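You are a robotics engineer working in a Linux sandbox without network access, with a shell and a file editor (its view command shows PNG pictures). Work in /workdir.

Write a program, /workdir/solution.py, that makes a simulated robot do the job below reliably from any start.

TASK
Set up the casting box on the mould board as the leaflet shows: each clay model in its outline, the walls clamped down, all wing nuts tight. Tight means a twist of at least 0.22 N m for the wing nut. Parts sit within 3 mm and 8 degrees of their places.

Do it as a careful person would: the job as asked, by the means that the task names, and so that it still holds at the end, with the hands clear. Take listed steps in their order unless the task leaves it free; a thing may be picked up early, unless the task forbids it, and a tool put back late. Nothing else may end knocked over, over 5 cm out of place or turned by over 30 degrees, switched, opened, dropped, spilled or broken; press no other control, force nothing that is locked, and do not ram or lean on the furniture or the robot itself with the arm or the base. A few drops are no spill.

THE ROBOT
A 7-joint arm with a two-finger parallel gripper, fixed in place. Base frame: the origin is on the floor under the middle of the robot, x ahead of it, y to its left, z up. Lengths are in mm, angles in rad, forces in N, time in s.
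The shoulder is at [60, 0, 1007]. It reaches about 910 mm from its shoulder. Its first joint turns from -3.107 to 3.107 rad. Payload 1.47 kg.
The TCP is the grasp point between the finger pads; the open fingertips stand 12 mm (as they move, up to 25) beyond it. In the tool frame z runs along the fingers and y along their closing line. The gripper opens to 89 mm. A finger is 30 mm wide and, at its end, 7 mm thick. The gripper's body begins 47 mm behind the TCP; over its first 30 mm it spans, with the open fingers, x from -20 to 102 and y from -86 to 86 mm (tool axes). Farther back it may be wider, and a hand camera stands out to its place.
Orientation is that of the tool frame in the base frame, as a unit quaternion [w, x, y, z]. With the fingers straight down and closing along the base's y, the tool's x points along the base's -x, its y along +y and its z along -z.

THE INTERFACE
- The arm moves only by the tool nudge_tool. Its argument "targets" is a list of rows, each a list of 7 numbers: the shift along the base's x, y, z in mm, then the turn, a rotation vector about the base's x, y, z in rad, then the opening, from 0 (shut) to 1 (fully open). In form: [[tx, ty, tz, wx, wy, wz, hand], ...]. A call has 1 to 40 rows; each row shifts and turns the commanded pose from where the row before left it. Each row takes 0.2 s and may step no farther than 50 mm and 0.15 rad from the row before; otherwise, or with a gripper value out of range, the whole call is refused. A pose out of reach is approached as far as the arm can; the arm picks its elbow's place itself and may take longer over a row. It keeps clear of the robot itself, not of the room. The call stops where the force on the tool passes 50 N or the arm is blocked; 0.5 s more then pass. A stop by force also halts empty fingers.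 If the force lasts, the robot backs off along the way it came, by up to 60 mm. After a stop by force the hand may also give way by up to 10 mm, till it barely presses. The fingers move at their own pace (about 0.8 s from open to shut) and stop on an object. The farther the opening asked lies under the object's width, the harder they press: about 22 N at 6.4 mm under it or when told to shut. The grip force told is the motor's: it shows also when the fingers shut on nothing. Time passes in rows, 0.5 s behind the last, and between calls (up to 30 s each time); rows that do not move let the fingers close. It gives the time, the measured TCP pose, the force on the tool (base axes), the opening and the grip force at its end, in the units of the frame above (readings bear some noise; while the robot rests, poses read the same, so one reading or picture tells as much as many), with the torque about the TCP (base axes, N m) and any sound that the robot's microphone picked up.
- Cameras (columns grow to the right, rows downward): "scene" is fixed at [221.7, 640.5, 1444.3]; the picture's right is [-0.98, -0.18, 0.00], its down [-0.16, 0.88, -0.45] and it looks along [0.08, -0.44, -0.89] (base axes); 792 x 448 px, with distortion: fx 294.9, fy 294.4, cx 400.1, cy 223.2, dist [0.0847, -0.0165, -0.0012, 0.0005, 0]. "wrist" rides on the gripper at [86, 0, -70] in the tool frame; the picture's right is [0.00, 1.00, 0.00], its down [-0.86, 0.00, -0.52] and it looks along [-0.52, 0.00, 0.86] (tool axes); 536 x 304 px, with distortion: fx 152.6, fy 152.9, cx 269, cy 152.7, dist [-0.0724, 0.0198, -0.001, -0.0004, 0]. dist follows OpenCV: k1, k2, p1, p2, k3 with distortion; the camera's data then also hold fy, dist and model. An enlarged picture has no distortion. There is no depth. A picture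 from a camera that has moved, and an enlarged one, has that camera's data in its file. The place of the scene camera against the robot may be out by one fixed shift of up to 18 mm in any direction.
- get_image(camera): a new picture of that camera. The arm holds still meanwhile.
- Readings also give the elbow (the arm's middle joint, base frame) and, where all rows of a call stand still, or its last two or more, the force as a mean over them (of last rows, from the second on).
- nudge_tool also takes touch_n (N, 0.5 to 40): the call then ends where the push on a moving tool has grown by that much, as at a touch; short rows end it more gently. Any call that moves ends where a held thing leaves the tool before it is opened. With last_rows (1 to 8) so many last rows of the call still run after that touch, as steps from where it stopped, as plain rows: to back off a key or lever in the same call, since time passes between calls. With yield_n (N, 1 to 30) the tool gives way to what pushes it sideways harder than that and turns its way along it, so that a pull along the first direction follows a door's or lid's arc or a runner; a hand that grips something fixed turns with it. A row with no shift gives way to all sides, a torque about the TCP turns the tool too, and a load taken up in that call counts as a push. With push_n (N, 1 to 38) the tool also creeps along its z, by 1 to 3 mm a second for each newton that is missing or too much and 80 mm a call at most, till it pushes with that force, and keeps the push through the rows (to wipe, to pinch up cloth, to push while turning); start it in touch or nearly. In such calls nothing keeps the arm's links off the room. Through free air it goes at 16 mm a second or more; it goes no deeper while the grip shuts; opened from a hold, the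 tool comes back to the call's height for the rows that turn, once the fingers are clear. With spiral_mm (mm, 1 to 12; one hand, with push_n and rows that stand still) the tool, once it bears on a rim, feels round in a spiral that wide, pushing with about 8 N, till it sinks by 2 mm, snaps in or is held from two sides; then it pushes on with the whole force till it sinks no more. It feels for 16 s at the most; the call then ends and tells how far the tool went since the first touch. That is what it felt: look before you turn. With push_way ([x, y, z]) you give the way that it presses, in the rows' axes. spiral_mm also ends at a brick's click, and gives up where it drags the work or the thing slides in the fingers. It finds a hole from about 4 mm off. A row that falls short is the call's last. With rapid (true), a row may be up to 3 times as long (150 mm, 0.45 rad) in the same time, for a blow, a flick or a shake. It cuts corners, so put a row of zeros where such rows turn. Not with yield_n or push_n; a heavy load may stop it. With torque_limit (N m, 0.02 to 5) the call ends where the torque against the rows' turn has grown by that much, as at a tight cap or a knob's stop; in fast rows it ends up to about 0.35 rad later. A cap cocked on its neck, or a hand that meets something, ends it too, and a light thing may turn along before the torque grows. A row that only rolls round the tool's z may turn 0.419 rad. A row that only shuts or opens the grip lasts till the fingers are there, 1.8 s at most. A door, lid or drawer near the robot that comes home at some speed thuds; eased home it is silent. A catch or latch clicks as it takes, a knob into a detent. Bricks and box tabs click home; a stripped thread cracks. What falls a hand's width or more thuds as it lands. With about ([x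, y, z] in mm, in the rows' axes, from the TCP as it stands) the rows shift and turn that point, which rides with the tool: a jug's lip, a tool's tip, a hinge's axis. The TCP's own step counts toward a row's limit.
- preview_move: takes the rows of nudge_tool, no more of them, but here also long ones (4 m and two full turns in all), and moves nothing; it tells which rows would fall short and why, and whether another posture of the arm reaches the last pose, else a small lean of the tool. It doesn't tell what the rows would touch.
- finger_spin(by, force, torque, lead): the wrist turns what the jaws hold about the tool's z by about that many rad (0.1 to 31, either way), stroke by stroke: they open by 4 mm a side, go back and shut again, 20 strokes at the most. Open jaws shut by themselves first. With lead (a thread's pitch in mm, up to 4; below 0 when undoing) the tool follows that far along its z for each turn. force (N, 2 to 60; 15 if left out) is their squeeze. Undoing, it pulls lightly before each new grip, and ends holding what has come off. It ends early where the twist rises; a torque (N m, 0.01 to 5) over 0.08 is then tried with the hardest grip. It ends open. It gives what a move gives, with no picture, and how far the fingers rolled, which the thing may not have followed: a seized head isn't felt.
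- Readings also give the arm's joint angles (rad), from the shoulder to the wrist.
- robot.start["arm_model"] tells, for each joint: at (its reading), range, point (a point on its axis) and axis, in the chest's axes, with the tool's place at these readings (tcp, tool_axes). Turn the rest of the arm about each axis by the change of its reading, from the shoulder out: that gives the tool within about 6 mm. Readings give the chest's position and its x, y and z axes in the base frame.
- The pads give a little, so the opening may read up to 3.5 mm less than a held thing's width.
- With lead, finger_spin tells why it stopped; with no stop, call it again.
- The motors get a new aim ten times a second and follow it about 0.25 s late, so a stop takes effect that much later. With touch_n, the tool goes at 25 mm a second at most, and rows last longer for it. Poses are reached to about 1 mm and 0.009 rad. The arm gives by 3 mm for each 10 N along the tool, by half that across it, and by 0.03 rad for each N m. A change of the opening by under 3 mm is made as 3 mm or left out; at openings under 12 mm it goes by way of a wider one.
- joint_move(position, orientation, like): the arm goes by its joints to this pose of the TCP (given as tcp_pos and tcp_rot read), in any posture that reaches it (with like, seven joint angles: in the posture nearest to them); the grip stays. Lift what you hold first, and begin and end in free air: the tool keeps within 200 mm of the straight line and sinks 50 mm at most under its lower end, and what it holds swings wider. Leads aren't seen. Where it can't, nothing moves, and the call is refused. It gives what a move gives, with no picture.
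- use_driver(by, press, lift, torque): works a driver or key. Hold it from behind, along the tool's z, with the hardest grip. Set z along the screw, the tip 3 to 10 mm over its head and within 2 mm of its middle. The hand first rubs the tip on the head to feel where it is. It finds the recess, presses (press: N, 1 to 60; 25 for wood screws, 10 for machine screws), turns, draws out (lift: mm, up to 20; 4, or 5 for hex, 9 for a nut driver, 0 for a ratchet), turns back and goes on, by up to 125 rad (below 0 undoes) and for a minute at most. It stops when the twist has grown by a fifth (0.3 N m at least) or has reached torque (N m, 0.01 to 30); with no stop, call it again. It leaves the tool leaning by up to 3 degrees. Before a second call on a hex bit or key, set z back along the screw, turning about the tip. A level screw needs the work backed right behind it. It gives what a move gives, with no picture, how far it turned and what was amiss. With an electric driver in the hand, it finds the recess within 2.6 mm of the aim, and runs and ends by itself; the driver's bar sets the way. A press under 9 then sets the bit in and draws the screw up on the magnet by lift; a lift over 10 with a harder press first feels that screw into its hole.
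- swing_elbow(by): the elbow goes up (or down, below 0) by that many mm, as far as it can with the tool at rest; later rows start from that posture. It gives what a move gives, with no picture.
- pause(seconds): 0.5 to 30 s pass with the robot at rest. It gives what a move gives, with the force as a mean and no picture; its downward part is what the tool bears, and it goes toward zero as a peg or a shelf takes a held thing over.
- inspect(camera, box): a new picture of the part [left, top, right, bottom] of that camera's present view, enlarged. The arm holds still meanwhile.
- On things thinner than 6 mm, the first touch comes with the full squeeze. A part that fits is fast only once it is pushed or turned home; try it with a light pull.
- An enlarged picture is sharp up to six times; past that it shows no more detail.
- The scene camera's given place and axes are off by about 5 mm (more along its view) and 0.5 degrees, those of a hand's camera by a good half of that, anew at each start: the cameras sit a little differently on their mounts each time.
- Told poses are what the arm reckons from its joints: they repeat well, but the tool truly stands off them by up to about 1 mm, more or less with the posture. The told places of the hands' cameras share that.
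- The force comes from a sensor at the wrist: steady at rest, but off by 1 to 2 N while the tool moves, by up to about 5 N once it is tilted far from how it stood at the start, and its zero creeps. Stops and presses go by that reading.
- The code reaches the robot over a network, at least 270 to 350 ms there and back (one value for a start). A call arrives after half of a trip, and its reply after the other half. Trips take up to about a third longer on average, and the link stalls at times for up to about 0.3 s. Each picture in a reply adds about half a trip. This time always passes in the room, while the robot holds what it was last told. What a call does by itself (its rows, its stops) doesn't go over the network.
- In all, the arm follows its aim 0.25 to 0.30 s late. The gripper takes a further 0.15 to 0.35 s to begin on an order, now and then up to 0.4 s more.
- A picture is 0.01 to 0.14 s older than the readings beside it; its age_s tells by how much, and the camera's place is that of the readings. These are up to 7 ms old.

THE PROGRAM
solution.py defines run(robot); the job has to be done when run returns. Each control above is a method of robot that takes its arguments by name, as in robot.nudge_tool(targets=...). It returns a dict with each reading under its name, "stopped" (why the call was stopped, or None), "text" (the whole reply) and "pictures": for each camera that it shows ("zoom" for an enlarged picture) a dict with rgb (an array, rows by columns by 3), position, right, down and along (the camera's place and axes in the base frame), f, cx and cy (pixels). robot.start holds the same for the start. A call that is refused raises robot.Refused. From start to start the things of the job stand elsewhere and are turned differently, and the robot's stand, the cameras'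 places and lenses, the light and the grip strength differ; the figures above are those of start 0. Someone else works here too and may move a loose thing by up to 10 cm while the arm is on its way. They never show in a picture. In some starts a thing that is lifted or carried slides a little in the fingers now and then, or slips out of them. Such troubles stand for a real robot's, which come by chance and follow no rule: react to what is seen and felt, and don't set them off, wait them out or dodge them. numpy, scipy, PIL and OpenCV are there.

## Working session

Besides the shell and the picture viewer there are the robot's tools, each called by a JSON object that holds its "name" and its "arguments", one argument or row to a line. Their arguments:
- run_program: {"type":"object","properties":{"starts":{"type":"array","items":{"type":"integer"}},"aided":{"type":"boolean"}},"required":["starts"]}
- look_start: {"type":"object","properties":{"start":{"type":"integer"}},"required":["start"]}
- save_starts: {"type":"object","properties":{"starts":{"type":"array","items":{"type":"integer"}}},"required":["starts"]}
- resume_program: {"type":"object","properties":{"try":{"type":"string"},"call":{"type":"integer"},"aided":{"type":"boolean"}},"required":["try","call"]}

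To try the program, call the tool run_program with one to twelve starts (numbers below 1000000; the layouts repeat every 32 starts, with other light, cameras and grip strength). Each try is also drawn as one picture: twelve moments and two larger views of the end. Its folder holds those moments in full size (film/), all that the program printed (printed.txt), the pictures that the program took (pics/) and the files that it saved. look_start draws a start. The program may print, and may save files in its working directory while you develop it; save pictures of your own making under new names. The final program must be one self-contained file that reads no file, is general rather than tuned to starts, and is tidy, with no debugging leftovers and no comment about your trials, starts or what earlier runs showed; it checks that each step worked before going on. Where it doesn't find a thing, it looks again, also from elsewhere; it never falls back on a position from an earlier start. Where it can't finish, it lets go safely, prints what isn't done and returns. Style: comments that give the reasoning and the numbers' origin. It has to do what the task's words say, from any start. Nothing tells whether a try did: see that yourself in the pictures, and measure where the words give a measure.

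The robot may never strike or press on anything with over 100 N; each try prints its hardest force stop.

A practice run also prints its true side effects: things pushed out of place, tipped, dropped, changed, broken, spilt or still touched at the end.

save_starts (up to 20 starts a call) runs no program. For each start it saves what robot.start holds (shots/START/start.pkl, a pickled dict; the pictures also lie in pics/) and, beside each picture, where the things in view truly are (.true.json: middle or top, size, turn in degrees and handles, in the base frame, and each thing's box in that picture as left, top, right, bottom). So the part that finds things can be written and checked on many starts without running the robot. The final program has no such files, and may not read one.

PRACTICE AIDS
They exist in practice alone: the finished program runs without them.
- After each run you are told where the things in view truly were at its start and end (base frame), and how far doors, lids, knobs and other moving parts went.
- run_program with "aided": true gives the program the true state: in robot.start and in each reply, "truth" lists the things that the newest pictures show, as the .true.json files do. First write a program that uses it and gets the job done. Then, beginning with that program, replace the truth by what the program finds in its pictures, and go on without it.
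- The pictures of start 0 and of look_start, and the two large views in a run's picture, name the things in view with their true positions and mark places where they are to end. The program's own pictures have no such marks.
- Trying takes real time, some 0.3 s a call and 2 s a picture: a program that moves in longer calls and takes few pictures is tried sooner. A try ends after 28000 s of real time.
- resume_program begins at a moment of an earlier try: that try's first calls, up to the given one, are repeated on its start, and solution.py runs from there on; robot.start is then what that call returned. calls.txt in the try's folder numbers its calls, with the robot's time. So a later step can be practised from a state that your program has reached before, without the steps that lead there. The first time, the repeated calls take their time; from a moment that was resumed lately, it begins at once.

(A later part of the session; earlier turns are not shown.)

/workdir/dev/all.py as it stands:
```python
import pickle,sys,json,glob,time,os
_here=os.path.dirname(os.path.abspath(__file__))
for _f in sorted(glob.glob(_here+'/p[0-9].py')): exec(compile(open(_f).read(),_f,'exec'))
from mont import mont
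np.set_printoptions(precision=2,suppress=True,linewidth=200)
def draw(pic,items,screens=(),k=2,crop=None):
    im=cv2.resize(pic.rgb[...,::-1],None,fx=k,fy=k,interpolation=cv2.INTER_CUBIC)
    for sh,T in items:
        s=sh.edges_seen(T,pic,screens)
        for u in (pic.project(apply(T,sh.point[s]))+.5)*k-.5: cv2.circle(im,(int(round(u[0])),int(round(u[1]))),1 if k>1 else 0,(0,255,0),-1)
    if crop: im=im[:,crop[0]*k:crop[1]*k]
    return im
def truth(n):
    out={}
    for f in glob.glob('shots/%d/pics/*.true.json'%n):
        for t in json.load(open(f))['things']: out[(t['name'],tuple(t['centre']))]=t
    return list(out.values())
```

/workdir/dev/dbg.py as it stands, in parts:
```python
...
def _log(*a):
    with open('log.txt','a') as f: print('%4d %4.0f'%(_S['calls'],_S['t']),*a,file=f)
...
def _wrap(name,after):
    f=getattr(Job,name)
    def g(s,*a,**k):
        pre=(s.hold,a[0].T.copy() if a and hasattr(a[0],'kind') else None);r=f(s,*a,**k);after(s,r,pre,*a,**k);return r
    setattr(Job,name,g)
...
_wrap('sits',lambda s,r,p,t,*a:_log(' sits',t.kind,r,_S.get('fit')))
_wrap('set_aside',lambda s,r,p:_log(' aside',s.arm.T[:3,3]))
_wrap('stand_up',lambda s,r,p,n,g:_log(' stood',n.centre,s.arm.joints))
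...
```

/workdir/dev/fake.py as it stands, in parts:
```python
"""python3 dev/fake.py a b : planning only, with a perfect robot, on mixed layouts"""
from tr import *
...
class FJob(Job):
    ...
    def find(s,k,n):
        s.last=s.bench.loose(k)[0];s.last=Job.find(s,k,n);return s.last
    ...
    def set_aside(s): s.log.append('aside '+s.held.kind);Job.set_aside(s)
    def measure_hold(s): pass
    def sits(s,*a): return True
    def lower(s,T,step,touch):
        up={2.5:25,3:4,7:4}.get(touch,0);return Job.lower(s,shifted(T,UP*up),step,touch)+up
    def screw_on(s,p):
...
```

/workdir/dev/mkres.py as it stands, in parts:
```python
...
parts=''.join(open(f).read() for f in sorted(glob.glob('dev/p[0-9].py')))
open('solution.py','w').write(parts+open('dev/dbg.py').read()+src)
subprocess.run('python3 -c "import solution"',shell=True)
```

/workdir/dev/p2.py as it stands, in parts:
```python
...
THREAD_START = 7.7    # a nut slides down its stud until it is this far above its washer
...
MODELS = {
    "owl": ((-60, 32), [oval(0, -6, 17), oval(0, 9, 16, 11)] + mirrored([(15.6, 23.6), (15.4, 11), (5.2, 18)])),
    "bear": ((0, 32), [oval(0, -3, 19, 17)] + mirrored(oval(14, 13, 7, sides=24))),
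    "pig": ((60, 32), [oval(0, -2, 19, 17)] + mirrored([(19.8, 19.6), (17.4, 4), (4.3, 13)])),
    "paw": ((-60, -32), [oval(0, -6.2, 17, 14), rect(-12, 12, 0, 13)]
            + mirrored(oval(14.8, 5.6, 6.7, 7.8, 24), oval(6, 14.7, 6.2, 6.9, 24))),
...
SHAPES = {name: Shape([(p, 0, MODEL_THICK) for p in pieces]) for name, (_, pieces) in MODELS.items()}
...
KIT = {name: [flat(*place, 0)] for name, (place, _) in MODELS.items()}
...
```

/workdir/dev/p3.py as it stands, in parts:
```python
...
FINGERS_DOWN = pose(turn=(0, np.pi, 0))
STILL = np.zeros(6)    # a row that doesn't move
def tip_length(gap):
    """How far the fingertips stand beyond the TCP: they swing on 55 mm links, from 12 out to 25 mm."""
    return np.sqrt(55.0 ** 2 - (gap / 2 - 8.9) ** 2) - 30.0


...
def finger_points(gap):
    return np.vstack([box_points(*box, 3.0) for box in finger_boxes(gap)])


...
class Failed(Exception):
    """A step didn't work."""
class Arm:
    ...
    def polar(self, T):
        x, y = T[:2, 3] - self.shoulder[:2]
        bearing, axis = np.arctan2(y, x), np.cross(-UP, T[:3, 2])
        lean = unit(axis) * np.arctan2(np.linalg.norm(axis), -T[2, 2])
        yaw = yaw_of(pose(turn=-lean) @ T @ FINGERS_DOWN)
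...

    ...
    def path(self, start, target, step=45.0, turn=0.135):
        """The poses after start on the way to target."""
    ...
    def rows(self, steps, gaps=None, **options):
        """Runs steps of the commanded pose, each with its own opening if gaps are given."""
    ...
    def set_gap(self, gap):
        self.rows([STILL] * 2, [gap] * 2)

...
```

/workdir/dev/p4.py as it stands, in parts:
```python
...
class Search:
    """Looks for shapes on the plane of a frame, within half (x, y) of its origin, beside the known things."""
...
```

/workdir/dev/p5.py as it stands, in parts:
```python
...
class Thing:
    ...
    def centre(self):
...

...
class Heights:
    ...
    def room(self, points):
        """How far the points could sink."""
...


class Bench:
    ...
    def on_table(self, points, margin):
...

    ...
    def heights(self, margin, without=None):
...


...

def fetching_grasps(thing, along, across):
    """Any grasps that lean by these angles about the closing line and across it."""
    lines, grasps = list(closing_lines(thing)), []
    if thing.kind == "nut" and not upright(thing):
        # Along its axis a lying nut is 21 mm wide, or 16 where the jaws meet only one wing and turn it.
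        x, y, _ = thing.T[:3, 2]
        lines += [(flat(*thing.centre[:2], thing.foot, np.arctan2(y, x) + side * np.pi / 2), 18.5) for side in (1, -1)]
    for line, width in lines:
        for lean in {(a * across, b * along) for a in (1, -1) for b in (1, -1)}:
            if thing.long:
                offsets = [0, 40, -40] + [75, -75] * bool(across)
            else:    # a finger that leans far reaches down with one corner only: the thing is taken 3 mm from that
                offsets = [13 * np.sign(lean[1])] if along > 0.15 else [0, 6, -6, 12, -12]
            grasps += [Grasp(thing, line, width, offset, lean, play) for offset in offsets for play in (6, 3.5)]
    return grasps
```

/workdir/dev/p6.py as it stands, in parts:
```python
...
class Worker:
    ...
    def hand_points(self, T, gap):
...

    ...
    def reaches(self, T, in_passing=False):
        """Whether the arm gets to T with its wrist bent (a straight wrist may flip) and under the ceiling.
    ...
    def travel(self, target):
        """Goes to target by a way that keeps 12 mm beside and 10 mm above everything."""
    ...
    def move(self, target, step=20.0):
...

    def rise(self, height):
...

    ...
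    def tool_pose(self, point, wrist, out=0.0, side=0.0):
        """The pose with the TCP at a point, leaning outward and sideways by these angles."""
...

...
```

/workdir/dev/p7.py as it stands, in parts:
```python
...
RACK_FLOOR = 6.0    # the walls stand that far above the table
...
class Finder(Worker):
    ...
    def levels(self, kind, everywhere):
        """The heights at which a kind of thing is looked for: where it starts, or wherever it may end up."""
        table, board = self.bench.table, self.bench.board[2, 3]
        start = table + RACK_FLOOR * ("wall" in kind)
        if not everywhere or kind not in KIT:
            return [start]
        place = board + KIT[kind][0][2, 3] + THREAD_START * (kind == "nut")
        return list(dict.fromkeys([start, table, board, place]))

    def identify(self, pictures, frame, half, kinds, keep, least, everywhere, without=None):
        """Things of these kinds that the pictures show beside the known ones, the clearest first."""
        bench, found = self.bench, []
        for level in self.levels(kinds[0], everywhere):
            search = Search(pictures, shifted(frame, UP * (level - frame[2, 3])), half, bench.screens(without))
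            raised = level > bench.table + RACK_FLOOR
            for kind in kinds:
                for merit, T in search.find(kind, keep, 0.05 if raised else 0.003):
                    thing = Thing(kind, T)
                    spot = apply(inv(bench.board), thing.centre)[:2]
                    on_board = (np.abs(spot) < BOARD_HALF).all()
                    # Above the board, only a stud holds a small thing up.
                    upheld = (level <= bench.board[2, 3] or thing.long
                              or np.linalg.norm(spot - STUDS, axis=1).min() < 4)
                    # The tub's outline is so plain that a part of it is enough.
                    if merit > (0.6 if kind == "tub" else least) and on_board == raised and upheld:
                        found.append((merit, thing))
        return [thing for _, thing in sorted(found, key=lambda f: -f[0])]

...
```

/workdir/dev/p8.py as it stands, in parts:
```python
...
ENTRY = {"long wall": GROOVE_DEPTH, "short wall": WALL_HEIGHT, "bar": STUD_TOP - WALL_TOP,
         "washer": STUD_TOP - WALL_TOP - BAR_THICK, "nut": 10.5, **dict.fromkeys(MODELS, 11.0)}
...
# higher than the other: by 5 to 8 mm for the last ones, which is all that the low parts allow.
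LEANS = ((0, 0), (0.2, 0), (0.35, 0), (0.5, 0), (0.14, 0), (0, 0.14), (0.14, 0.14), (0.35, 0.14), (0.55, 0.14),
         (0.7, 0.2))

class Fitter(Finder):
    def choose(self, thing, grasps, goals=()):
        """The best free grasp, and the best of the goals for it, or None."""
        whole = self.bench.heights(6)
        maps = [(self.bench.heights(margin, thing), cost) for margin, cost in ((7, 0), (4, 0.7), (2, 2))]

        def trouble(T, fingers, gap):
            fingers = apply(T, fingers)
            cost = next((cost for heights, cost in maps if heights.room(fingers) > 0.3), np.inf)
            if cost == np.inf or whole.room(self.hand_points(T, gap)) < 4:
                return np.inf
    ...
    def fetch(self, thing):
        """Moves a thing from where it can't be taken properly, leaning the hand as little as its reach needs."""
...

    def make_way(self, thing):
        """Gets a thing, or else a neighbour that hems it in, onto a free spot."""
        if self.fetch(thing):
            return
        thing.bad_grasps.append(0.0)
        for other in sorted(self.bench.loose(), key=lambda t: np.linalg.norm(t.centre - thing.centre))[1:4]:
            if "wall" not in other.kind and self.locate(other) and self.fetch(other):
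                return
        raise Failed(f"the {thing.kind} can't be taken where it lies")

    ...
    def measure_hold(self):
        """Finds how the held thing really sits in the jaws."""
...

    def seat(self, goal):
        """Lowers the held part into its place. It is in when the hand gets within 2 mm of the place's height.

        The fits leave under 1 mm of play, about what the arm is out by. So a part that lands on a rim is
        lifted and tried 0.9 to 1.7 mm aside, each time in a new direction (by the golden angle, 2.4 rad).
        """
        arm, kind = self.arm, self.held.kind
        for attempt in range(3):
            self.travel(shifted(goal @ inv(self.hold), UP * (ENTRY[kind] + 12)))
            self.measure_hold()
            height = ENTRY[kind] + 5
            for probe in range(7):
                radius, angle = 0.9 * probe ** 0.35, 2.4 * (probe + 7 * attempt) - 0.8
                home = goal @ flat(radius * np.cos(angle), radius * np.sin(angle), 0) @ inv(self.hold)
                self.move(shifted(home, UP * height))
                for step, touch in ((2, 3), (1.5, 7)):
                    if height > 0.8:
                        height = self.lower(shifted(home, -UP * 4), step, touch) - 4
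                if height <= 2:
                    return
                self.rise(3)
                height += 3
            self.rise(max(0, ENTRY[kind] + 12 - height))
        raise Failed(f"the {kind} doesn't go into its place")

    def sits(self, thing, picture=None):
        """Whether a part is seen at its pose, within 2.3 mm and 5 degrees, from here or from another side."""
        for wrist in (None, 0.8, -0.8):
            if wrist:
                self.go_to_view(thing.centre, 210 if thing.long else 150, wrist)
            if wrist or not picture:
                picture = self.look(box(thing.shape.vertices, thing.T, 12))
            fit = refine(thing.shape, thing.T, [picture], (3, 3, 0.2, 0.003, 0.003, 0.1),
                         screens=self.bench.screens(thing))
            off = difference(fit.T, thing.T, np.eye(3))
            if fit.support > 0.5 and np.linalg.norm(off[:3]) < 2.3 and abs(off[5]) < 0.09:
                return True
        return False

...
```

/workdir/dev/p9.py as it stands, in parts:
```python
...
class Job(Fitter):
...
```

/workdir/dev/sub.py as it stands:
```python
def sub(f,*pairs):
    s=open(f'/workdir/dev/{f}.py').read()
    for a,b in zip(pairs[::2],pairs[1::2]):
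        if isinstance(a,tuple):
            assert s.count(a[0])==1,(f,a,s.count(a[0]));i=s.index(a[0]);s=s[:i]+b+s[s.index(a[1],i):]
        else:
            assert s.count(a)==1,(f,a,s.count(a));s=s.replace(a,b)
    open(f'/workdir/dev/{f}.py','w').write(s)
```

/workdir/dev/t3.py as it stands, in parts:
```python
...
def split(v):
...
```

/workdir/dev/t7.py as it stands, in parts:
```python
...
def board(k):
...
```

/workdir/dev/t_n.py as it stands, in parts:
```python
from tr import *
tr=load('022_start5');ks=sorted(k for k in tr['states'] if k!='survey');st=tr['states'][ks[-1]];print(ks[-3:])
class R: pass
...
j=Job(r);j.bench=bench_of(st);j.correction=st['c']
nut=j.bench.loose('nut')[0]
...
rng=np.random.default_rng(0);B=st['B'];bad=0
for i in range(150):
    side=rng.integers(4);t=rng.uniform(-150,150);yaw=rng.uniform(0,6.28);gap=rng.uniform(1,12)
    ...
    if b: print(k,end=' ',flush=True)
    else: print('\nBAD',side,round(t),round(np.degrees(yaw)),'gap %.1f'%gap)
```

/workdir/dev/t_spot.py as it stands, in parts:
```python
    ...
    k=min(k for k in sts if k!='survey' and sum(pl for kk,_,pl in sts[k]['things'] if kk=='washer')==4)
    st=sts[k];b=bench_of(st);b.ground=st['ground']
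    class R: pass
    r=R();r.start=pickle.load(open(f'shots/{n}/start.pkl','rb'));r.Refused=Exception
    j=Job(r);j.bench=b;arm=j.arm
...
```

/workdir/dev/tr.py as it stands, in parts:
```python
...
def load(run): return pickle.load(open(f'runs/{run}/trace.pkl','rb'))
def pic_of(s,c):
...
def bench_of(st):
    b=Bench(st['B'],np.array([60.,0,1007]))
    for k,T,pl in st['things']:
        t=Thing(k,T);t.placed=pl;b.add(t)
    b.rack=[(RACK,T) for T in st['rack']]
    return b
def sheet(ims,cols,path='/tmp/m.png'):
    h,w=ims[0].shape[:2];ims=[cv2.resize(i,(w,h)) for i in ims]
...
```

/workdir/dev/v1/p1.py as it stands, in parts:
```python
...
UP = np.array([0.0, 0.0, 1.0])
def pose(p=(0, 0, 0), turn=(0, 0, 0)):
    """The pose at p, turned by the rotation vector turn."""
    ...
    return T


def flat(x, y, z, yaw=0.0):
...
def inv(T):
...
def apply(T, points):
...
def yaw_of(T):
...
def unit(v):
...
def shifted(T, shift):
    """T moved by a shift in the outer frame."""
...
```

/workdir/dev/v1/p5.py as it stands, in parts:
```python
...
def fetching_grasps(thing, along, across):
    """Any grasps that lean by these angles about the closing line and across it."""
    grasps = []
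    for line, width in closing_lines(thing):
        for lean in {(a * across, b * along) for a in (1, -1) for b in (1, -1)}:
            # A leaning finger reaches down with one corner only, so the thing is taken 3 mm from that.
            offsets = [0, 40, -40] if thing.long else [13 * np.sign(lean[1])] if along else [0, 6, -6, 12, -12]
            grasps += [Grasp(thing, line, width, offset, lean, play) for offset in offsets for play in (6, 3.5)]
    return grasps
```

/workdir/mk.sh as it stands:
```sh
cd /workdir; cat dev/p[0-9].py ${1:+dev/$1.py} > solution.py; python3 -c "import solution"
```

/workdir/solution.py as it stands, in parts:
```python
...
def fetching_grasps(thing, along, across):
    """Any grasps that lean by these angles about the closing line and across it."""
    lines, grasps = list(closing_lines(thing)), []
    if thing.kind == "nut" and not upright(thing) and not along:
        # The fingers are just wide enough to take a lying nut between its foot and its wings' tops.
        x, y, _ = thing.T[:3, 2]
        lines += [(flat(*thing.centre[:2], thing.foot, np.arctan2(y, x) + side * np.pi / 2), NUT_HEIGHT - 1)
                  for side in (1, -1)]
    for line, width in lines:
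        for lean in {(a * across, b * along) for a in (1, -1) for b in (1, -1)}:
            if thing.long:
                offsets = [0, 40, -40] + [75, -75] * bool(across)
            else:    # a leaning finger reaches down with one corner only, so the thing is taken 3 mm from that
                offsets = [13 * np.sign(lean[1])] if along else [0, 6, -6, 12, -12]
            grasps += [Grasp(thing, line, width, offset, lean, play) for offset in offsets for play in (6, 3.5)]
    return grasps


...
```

```bash
cd /workdir && cat > dev/t_w.py <<'E'
from tr import *
for run,calls in (('022_start3',(143,249,260,369,388,398)),('022_start2',(135,150,256,361,447,462)),('022_start5',(127,233,338,352,366,422))):
    tr=load(run);st=tr['states']['survey'];b=bench_of(st)
    log=[l for l in open(f'runs/{run}/log.txt') if 'locate' in l and 'wall' in l]
    for l in log:
        call=int(l.split()[0]);kind=' '.join(l.split()[3:5]);c=np.array(l[l.index('[')+1:l.index(']')].split(),float)
        s=[s for s in tr['shots'] if s['call']==call][0];p=pic_of(s,st['c'])
        known=[(t.shape,t.T) for t in b.things if np.linalg.norm(t.centre[:2]-c[:2])>10 and 'wall' in t.kind and t.kind!=kind]+b.fixtures
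        out=[]
        for lv in (0,6):
            f=Search([p],flat(c[0],c[1],b.table+lv),[150,150],known).find(kind,4)
            m,T=max(f,key=lambda x:x[0]-np.linalg.norm(apply(x[1],SHAPES[kind].middle)[:2]-c[:2])/50);out.append('%.2f z %.1f'%(m,T[2,3]-b.table))
        print(run,call,kind,out,apply(inv(b.rack[0][1]),c)[:2].round())
E
python3 dev/t_w.py
```

```text
022_start3 143 long wall ['1.05 z 1.3', '1.17 z 5.6'] [  0. -69.]
022_start3 249 long wall ['1.25 z -0.2', '1.10 z 5.5'] [-502. -117.]
022_start3 260 long wall ['1.20 z 0.0', '1.17 z 6.2'] [-474. -126.]
022_start3 369 long wall ['0.95 z 1.3', '1.08 z 5.7'] [  0. -23.]
022_start3 388 long wall ['1.27 z -0.2', '1.10 z 5.4'] [-631. -115.]
022_start3 398 long wall ['1.26 z -0.3', '1.06 z 5.8'] [-634. -117.]
022_start3 506 long wall ['1.25 z -0.3', '1.08 z 5.4'] [-678. -171.]
022_start2 135 long wall ['1.02 z 0.0', '1.14 z 5.9'] [ -0. -69.]
022_start2 150 long wall ['1.04 z 0.4', '1.15 z 6.0'] [ -0. -23.]
022_start2 256 long wall ['1.27 z -0.0', '1.12 z 5.2'] [-137.  -93.]
022_start2 361 long wall ['1.26 z -0.0', '1.11 z 5.2'] [-136.  -90.]
022_start2 447 short wall ['0.71 z 0.1', '1.17 z 6.1'] [ 0. 23.]
022_start2 462 short wall ['1.09 z 0.4', '1.27 z 6.2'] [ 0. 69.]
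022_start5 127 long wall ['0.84 z 1.1', '1.05 z 5.9'] [  0. -69.]
022_start5 232 long wall ['1.24 z 0.2', '1.09 z 5.4'] [-588. -191.]
022_start5 337 long wall ['1.23 z 0.2', '1.09 z 5.9'] [-587. -191.]
022_start5 352 long wall ['1.00 z 1.0', '1.19 z 6.0'] [  0. -23.]
022_start5 366 short wall ['0.65 z -0.4', '1.14 z 5.8'] [ 0. 23.]
022_start5 412 short wall ['0.99 z 0.8', '1.19 z 5.9'] [ 1. 69.]
022_start5 422 short wall ['1.05 z 0.4', '1.19 z 5.9'] [ 1. 69.]
```

```bash
cd /workdir && python3 - <<'E'
import sys; sys.path.insert(0,'dev')
from sub import sub
sub('p7',('        start = table + RACK_FLOOR * ("wall" in kind)','    def identify'),'''        start = [table + RACK_FLOOR, table] if "wall" in kind else [table]
        if not everywhere or kind not in KIT:
            return start
        return list(dict.fromkeys(start + [board, board + KIT[kind][0][2, 3] + THREAD_START * (kind == "nut")]))

''')
sub('p5','if along > 0.15 else','if along else','a finger that leans far reaches down with one corner only: the thing','a leaning finger reaches down with one corner only, so the thing')
sub('p8',('LEANS = ((0, 0)','\n\nclass Fitter'),'''LEANS = ((0, 0), (0.2, 0), (0.35, 0), (0.5, 0), (0, 0.14), (0.35, 0.14), (0.55, 0.14), (0.7, 0.2))
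''',
('    def make_way','        thing.bad_grasps.append(0.0)'),'''    def pushes(self, thing):
        """Free ways to push a thing with the back of a shut finger, as (first tool pose, shift); the least first."""
        arm, bench = self.arm, self.bench
        points, fingers = apply(thing.T, thing.shape.point), finger_points(0)
        whole, others = bench.heights(6), bench.heights(1, thing)
        for out, length, turn in itertools.product((0, 0.3, 0.6), (45, 75, 105), np.radians(range(0, 360, 15))):
            line = flat(*thing.centre, yaw_of(bench.board) + turn)
            way = np.linspace(0, length + 13, 12)[:, None] * line[:3, 1]
            if (others.room((points + way[:, None]).reshape(-1, 3)) < -1
                    or not bench.on_table([thing.centre + way[-1]], 5)):
                continue
            # The finger, 7 mm thick, comes down 13 mm behind the thing and ends 2 mm above the table.
            back, level = apply(inv(line), points)[:, 1].min() - 20, thing.foot + 2
            lean = pose(turn=(*arm.polar(self.tool_pose(thing.centre, 0, out))[4:], 0))
            for offset, half in itertools.product((0, 8, -8, 14, -14), (0, np.pi)):
                T = shifted(lean @ flat(0, 0, 0, yaw_of(line) + half) @ FINGERS_DOWN @ pose((0, 0, -tip_length(0))),
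                            apply(line, (offset, back, 0)))
                T = shifted(T, UP * (level - apply(T, fingers)[:, 2].min()))
                if (all(others.room(apply(T, fingers) + shift) > 0.3
                        and whole.room(self.hand_points(T, 0) + shift) > 4 for shift in way)
                        and all(self.reaches(shifted(T, shift)) for shift in (way[0], way[-1], UP * 50))):
                    yield T, way[-1]
                    break

    def shove(self, thing):
        """Pushes a thing along the table to where the jaws can take it; says whether there was a way."""
        arm = self.arm
        for T, shift in self.pushes(thing):
            start, thing.T = thing.T, shifted(thing.T, shift - 13 * unit(shift))
            if any(self.choose(thing, fetching_grasps(thing, *lean)) for lean in LEANS[:4]):
                end, thing.T = thing.T, start
                arm.set_gap(0)
                self.travel(shifted(T, UP * 40))
                if self.lower(T, 3.5, 4) > 2.5:
                    raise Failed(f"a finger met something behind the {thing.kind}")
                arm.move(shifted(arm.aim, shift), 4, touch_n=6)
                thing.T = end
                self.move(shifted(arm.aim, -5 * unit(shift)))
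                self.rise(50)
                return True
            thing.T = start
        return False

    def make_way(self, thing):
        """Gets a thing, or else a neighbour that hems it in, onto a free spot."""
        if self.fetch(thing) or "wall" not in thing.kind and self.shove(thing):
            return
''',
('    def seat(self, goal):','    def sits('),'''    def take_anew(self, goal, hold):
        """Stands the held wall on the level surface beside its place, and takes it again with this hold.

        The camera sees a held wall edge on, and may miss that it has slid or tilted by a few mm.
        """
        outward = -np.sign(apply(inv(goal), self.bench.board[:3, 3])[1])
        T = goal @ flat(14, 13 * outward, ENTRY[self.held.kind])    # clear of the groove and of all slots
        self.travel(shifted(T @ inv(self.hold), UP * 25))
        self.lower(shifted(T @ inv(self.hold), -UP * 8), 2, 3)
        self.arm.set_gap(self.width + 6)
        self.hold = hold
        self.move(T @ inv(hold))
        self.arm.set_gap(0)

    def seat(self, goal):
        """Lowers the held part into its place, which the height of the hand then tells.

        The fits leave under 1 mm of play, about what the arm is out by. So a part that lands on a rim is
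        lifted and tried 0.9 to 1.7 mm aside, each time in a new direction (by the golden angle, 2.4 rad).
        """
        arm, thing, kind, first_hold = self.arm, self.held, self.held.kind, self.hold
        # A peg or a groove's rim holds a part up by 4 to 6 mm, the top of a stud by 10 mm or more.
        slack = 2.0 if kind in MODELS or "wall" in kind else 4.5
        for attempt in range(3):
            if attempt and "wall" in kind:
                self.take_anew(goal, first_hold)
                self.rise(5)
            else:
                self.travel(shifted(goal @ inv(self.hold), UP * (ENTRY[kind] + (25 if thing.long else 12))))
            self.measure_hold()
            height = ENTRY[kind] + 5
            for probe in range(7):
                radius, angle = 0.9 * probe ** 0.35, 2.4 * (probe + 7 * attempt) - 0.8
                home = goal @ flat(radius * np.cos(angle), radius * np.sin(angle), 0) @ inv(self.hold)
                self.move(shifted(home, UP * height))
                for step, touch in ((2, 3), (1.5, 7)):
                    if height > 0.8:
                        height = self.lower(shifted(home, -UP * 4), step, touch) - 4
                if height <= slack:
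                    return
                if height > ENTRY[kind] + 1.5 and not thing.long:
                    # It hangs lower than thought. A picture tells the direction to it well, but not the distance.
                    sight = self.hold[:3, 3] - self.mount[:3, 3]
                    self.hold, height = shifted(self.hold, sight * (height - ENTRY[kind]) / sight[2]), ENTRY[kind]
                self.rise(3)
                height += 3
            self.rise(max(0, ENTRY[kind] + 12 - height))
        raise Failed(f"the {kind} doesn't go into its place")

''')
s=open('dev/t_n.py').read()
s=s.replace("    else: print('\\nBAD'","""    else:
        T0=nut.T;t0=time.time();ok=False
        for T,sh in j.pushes(nut):
            nut.T=shifted(T0,sh-13*unit(sh));ok=any(j.choose(nut,fetching_grasps(nut,*l)) for l in LEANS[:4]);nut.T=T0
            if ok: break
        print('\\nPUSH',ok,ok and (B[:3,:3].T@sh).round(),ok and j.arm.polar(T)[3:],'%.1fs'%(time.time()-t0),end=' ')
    if not b: print('BAD'""").replace("for i in range(150):","""for T,sh in itertools.islice(j.pushes(nut),4): print((B[:3,:3].T@sh).round(),j.arm.polar(T)[3:])
for i in range(150):""")
open('dev/t_n.py','w').write(s)
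E
time python3 dev/t_n.py
```

```text
[737, 858, 889]
0 0 None
0.2 0 None
0.35 0 None
0.5 0 None
0 0.14 None
0.35 0.14 None
0.55 0.14 None
0.7 0.2 None
0 0 
PUSH False False False 0.1s BAD 2 131 294 gap 1.0
0 0 0 0 0 0 4 4 0 4 
PUSH False False False 0.1s BAD 3 -132 121 gap 2.7
0 0 0 0 0 0 0 0 0 0 0 0 0 
PUSH False False False 0.1s BAD 2 70 221 gap 1.3
0 
PUSH False False False 0.1s BAD 3 -130 303 gap 1.7
0 
PUSH False False False 0.1s BAD 3 -77 320 gap 3.5
0 0 0 0 0 0 0 4 0 0 0 0 0 0 0 0 0 0 
PUSH False False False 0.1s BAD 3 -94 242 gap 3.1
0 
PUSH False False False 0.2s BAD 2 73 64 gap 5.3
0 0 0 0 0 
PUSH False False False 0.2s BAD 2 87 33 gap 7.4
0 4 1 0 
PUSH False False False 0.2s BAD 2 84 175 gap 5.6
0 0 0 0 0 0 0 0 4 0 0 0 4 0 0 0 0 0 0 0 0 0 
PUSH True [-56.  15.   0.] [-2.8 -0.  -0. ] 0.1s BAD 2 -128 89 gap 7.3
0 0 0 0 0 0 0 0 0 0 6 0 0 0 0 0 0 0 0 0 0 0 4 0 0 0 0 0 0 0 0 4 0 0 0 0 0 0 
PUSH False False False 0.2s BAD 2 113 339 gap 3.9
0 
PUSH False False False 0.3s BAD 2 138 217 gap 6.7
0 4 0 
PUSH False False False 0.2s BAD 2 79 221 gap 4.6
0 0 0 0 0 4 0 0 
PUSH True [-58.   0.   0.] [-0.77  0.    0.  ] 0.1s BAD 3 119 61 gap 2.6
0 0 0 0 0 0 0 0 0 
real	0m23.226s
user	0m23.144s
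sys	0m0.268s
```

```bash
cd /workdir && python3 - <<'E'
import sys; sys.path.insert(0,'dev')
from sub import sub
sub('p8',('    def pushes(self','    def shove('),'''    def pushes(self, thing):
        """Free ways to push a thing with the back of a shut finger, as (first tool pose, shift); the plainest first."""
        bench, points, fingers = self.bench, apply(thing.T, thing.shape.point), finger_points(0)
        whole, others = bench.heights(6), bench.heights(1, thing)
        for (along, across), length, turn in itertools.product(
                ((0, 0), (0.25, 0), (0, 0.3), (0.4, 0.4), (0, 0.6)), (45, 75, 105), np.radians(range(0, 360, 15))):
            line = flat(*thing.centre, yaw_of(bench.board) + turn)
            # The finger, 7 mm thick, comes down 13 mm behind the thing and ends 2 mm above the table.
            back = apply(inv(line), points)[:, 1].min() - 20
            way = np.linspace(0, length + 13, 12)[:, None] * line[:3, 1]
            if (others.room((points + way[:, None] * length / (length + 13)).reshape(-1, 3)) < -1
                    or not bench.on_table([thing.centre + length * line[:3, 1]], 5)):
                continue
            for lean, half in itertools.product(both_ways(along, across), (0, np.pi)):
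                T = line @ flat(0, back, 0, half) @ FINGERS_DOWN @ pose(turn=(*lean, 0)) @ pose(-UP * tip_length(0))
                T = shifted(T, UP * (thing.foot + 2 - apply(T, fingers)[:, 2].min()))
                if all(self.reaches(shifted(T, shift)) for shift in (way[0], way[-1], UP * 50)):
                    for start in (shifted(T, offset * line[:3, 0]) for offset in (0, 8, -8, 14, -14)):
                        if all(others.room(apply(start, fingers) + shift) > 0.3
                               and whole.room(self.hand_points(start, 0) + shift) > 4 for shift in way):
                            yield start, way[-1]
                            break

''')
sub('p5','''        for lean in {(a * across, b * along) for a in (1, -1) for b in (1, -1)}:
''','''        for lean in both_ways(along, across):
''','''def fetching_grasps(''','''def both_ways(along, across):
    """The turns about tool x and y that lean the hand by these angles about its closing line and across it."""
    return {(a * across, b * along) for a in (1, -1) for b in (1, -1)}


def fetching_grasps(''','''    """Any grasps that lean by these angles about the closing line and across it."""''','''    """Any grasps that lean by these angles."""''')
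E
time python3 dev/t_n.py | grep -v "^[0-9 ]*$"
```

```text
[737, 858, 889]
0 0 None
0.2 0 None
0.35 0 None
0.5 0 None
0 0.14 None
0.35 0.14 None
0.55 0.14 None
0.7 0.2 None
PUSH False False False 0.1s BAD 2 131 294 gap 1.0
PUSH False False False 0.2s BAD 3 -132 121 gap 2.7
PUSH False False False 0.1s BAD 2 70 221 gap 1.3
PUSH False False False 0.1s BAD 3 -130 303 gap 1.7
PUSH False False False 0.3s BAD 3 -77 320 gap 3.5
PUSH False False False 0.1s BAD 3 -94 242 gap 3.1
PUSH False False False 2.3s BAD 2 73 64 gap 5.3
PUSH True [56. 15.  0.] [-0.42 -0.58 -0.16] 3.5s BAD 2 87 33 gap 7.4
PUSH True [58. -0.  0.] [-0.15 -0.6   0.  ] 2.4s BAD 2 84 175 gap 5.6
PUSH True [-56.  15.   0.] [-2.8 -0.  -0. ] 0.1s BAD 2 -128 89 gap 7.3
PUSH True [-56.  15.   0.] [-0.13  0.58 -0.16] 2.2s BAD 2 113 339 gap 3.9
PUSH True [-29.  50.   0.] [0.65 0.22 0.12] 0.4s BAD 2 138 217 gap 6.7
PUSH False False False 2.7s BAD 2 79 221 gap 4.6
PUSH True [-58.   0.   0.] [-0.77  0.    0.  ] 0.1s BAD 3 119 61 gap 2.6
real	0m36.302s
user	0m36.179s
sys	0m0.280s
```

```bash
cd /workdir && python3 - <<'E'
import sys; sys.path.insert(0,'dev')
from sub import sub
sub('p8','''            if (others.room((points + way[:, None] * length / (length + 13)).reshape(-1, 3)) < -1
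                    or not bench.on_table([thing.centre + length * line[:3, 1]], 5)):
                continue
''','''            middles = thing.centre + way * length / (length + 13)
            # It may graze what it lies against, so only its inner four fifths need a free way.
            if (others.room((0.8 * (points - thing.centre) + middles[:, None]).reshape(-1, 3)) < -1
                    or not bench.on_table(middles[-1:], 5)):
                continue
''')
s=open('dev/tr.py').read().replace("    return b\n","    b.ground=st['ground']\n    return b\n");open('dev/tr.py','w').write(s)
E
time python3 dev/t_n.py | grep -v "^[0-9 ]*$"
```

```text
[737, 858, 889]
0 0 None
0.2 0 None
0.35 0 None
0.5 0 None
0 0.14 None
0.35 0.14 None
0.55 0.14 None
0.7 0.2 None
[-58.   0.   0.] [-0.75  0.    0.  ]
[-56. -15.   0.] [-1. -0.  0.]
[ 56. -15.   0.] [-0.27  0.    0.  ]
[58. -0.  0.] [-0.54  0.    0.  ]
PUSH True [-41.  41.   0.] [-2.76  0.18  0.18] 0.5s BAD 2 131 294 gap 1.0
PUSH True [-58.   0.   0.] [0.2 0.  0. ] 0.1s BAD 3 -132 121 gap 2.7
PUSH False False False 2.6s BAD 2 70 221 gap 1.3
PUSH True [-58.   0.   0.] [0.21 0.   0.  ] 0.1s BAD 3 -130 303 gap 1.7
PUSH True [-88.   0.   0.] [-0.04  0.    0.  ] 0.5s BAD 3 -77 320 gap 3.5
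PUSH True [-88.   0.   0.] [0.05 0.   0.  ] 0.5s BAD 3 -94 242 gap 3.1
PUSH False False False 2.7s BAD 2 73 64 gap 5.3
PUSH True [56. 15.  0.] [-0.42 -0.58 -0.16] 2.4s BAD 2 87 33 gap 7.4
PUSH True [58. -0.  0.] [-0.15 -0.6   0.  ] 2.4s BAD 2 84 175 gap 5.6
PUSH True [-56.  15.   0.] [-2.8 -0.  -0. ] 0.1s BAD 2 -128 89 gap 7.3
PUSH True [-56.  15.   0.] [-0.13  0.58 -0.16] 3.0s BAD 2 113 339 gap 3.9
PUSH True [-29.  50.   0.] [0.65 0.22 0.12] 0.4s BAD 2 138 217 gap 6.7
PUSH False False False 2.6s BAD 2 79 221 gap 4.6
PUSH True [-58.   0.   0.] [-0.77  0.    0.  ] 0.1s BAD 3 119 61 gap 2.6
real	0m39.439s
user	0m39.392s
sys	0m0.229s
```

```bash
cd /workdir && python3 - <<'E'
import sys; sys.path.insert(0,'dev')
from sub import sub
sub('p8','''            back = apply(inv(line), points)[:, 1].min() - 20
''','''            x, y, _ = apply(inv(line), points).T
            back = y[np.abs(x) < 30].min() - 20
''','''                arm.move(shifted(arm.aim, shift), 4, touch_n=6)
''','''                arm.rows([np.r_[shift / 30, 0, 0, 0]] * 30 + [STILL] * 2, touch_n=6)
''')
s=open('dev/fake.py').read()
s=s.replace("    def measure_hold(s): pass\n","    def measure_hold(s): pass\n    def shove(s,t): s.arm.want=0;r=Job.shove(s,t);s.log.append(f'shove {t.kind} {r}');return r\n").replace("{2.5:25,3:4,7:4}","{2.5:25,3:4,7:4}")
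open('dev/fake.py','w').write(s)
s=open('dev/dbg.py').read()
s=s.replace("_wrap('set_aside'","_wrap('shove',lambda s,r,p,t:_log(' shove',t.kind,r,t.centre))\n_wrap('take_anew',lambda s,r,p,*a:_log(' anew gap',s.arm.gap))\n_wrap('set_aside'")
open('dev/dbg.py','w').write(s)
E
sh mk.sh dbg; sed -i "s/>='016'/>='016' and os.path.basename(os.path.dirname(f))<'022'/" dev/fake.py;export OMP_NUM_THREADS=1; (python3 dev/fake.py - 29 37 21 54 > /tmp/f1.txt 2>&1 &  python3 dev/fake.py - 51 12 46 > /tmp/f2.txt 2>&1; wait); cat /tmp/f1.txt /tmp/f2.txt; cat dev/mkres.py
```

```text
Still running in the background as job /tmp/bash_jobs.1000/b0ca7929a5f2 (pid 6864).
```

```bash
cd /workdir; ls /tmp/bash_jobs.1000/b0ca7929a5f2; cat /tmp/f1.txt /tmp/f2.txt; ps aux | grep fake.py | head
```

```text
pid
rc
stderr
stdout
waiter
29 9 021_start5 FAILED there is no free way for the hand('nut', 203, [159.0, -157.0, -10.0], 72) ['shove nut True', 'aside nut'] rows 3363 21s
37 17 021_start5 ok ['aside owl', 'aside nut', 'aside nut'] rows 4368 20s
21 1 021_start5 FAILED a part can't be brought to where the hand can take it('bar', 825, [-378.0, 244.0, -12.0], 11) ['shove bar False', 'aside washer', 'shove bar False', 'aside washer', 'shove bar False', 'aside washer', 'shove bar False', 'aside washer'] rows 2214 219s
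54 14 021_start5 FAILED a part can't be brought to where the hand can take it('bar', 822, [-378.0, 244.0, -12.0], 11) ['aside owl', 'shove bar False', 'aside washer', 'shove bar False', 'aside washer', 'shove bar False', 'aside washer', 'shove bar False'] rows 2168 404s
51 11 021_start8 FAILED a part can't be brought to where the hand can take it('bar', 911, [-365.0, 245.0, -12.0], 164) ['aside leaf', 'aside bar', 'shove bar False', 'aside washer', 'shove bar False', 'aside nut', 'shove bar False', 'aside washer'] rows 2601 174s
12 12 021_start5 FAILED a part can't be brought to where the hand can take it('bar', 874, [-378.0, 244.0, -12.0], 11) ['shove bar False', 'aside washer', 'shove bar False', 'aside washer', 'shove bar False', 'aside washer', 'shove bar False', 'aside washer'] rows 2288 198s
46 6 021_start5 FAILED a part can't be brought to where the hand can take it('bar', 862, [-378.0, 244.0, -12.0], 11) ['shove bar False', 'aside washer', 'shove bar False', 'aside washer', 'shove bar False', 'aside washer', 'shove bar False', 'aside washer'] rows 2063 263s
agent     6902  0.0  0.0   4320  2664 ?        S    12:25   0:00 grep fake.py
```

```bash
cd /workdir && cat > dev/t_r.py <<'E'
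from tr import *
class R: pass
for n in (1,14):
    r=R();r.start=pickle.load(open(f'shots/{n}/start.pkl','rb'));r.Refused=KeyError
    j=Job(r);print('shoulder',j.arm.shoulder)
    for out in (0,.2,.3,.45,.6,.8,1.0):
        res=[]
        for wrist in (0,1.57):
            best=0
            for rad in range(650,960,5):
                T=j.tool_pose((60+rad,0,742),wrist,out)@pose(-UP*25)
                if j.reaches(T) and j.reaches(shifted(T,UP*50)): best=rad
            res.append(best)
        print(out,res)
E
python3 dev/t_r.py; cat dev/mkres.py
```

```text
shoulder [  60.1    0.  1007. ]
0 [715, 715]
0.2 [770, 770]
0.3 [795, 795]
0.45 [830, 830]
0.6 [855, 855]
0.8 [0, 0]
1.0 [0, 0]
shoulder [  60.1   -0.2 1007. ]
0 [715, 715]
0.2 [770, 770]
0.3 [795, 795]
0.45 [830, 830]
0.6 [855, 855]
0.8 [0, 0]
1.0 [0, 0]
"""python3 dev/mkres.py RUN KEY [extra.py] : builds solution.py that resumes from a saved state"""
import sys,pickle,base64,re,subprocess,glob
run,key=sys.argv[1],sys.argv[2]
tr=pickle.load(open(f'runs/{run}/trace.pkl','rb'))
print(list(tr['states']))
st=tr['states'][key if key=='survey' else int(key)]
if 'pictures' not in st:
    n=int(re.search(r'start(\d+)',run).group(1))
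    s=pickle.load(open(f'shots/{n}/start.pkl','rb'))
    st['pictures']={k:{a:b for a,b in v.items() if a!='rgb'} for k,v in s['pictures'].items()}
blob=base64.b64encode(pickle.dumps(st)).decode()
src=f'''
import base64
_ST=pickle.loads(base64.b64decode("{blob}"))
def _restore(robot):
    j=Job.__new__(Job);j.arm=Arm(robot);s=_ST
    j.pictures={{k:dict(v,rgb=np.zeros((304,536,3) if k=='wrist' else (448,792,3),np.uint8)) for k,v in s['pictures'].items()}}
    j.mount,j.correction,j.ceiling=s['mount'],s['c'],s['ceiling'];j.held=j.hold=j.width=None
    j.bench=Bench(s['B'],j.arm.shoulder)
    for k,T,pl in s['things']:
        t=Thing(k,T);t.placed=pl;j.bench.add(t)
    j.bench.rack=[(RACK,T) for T in s['rack']];j.bench.ground=s['ground'];j.arm.aim=s['aim'];j.arm.hand=s['hand']
    _S['calls']={key if key!='survey' else 0}
    return j
def _main(j): j.assemble(KIT);j.clamp();j.persist(j.review_models)
def _run(robot):
    try: _main(_restore(robot))
    except Failed as e: print('Not done:',e)
'''
if len(sys.argv)>3: src+=open(sys.argv[3]).read()
parts=''.join(open(f).read() for f in sorted(glob.glob('dev/p[0-9].py')))
open('solution.py','w').write(parts+open('dev/dbg.py').read()+src)
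subprocess.run('python3 -c "import solution"',shell=True)
```

```bash
cd /workdir && sh mk.sh dbg
```

```text
(no output)
```

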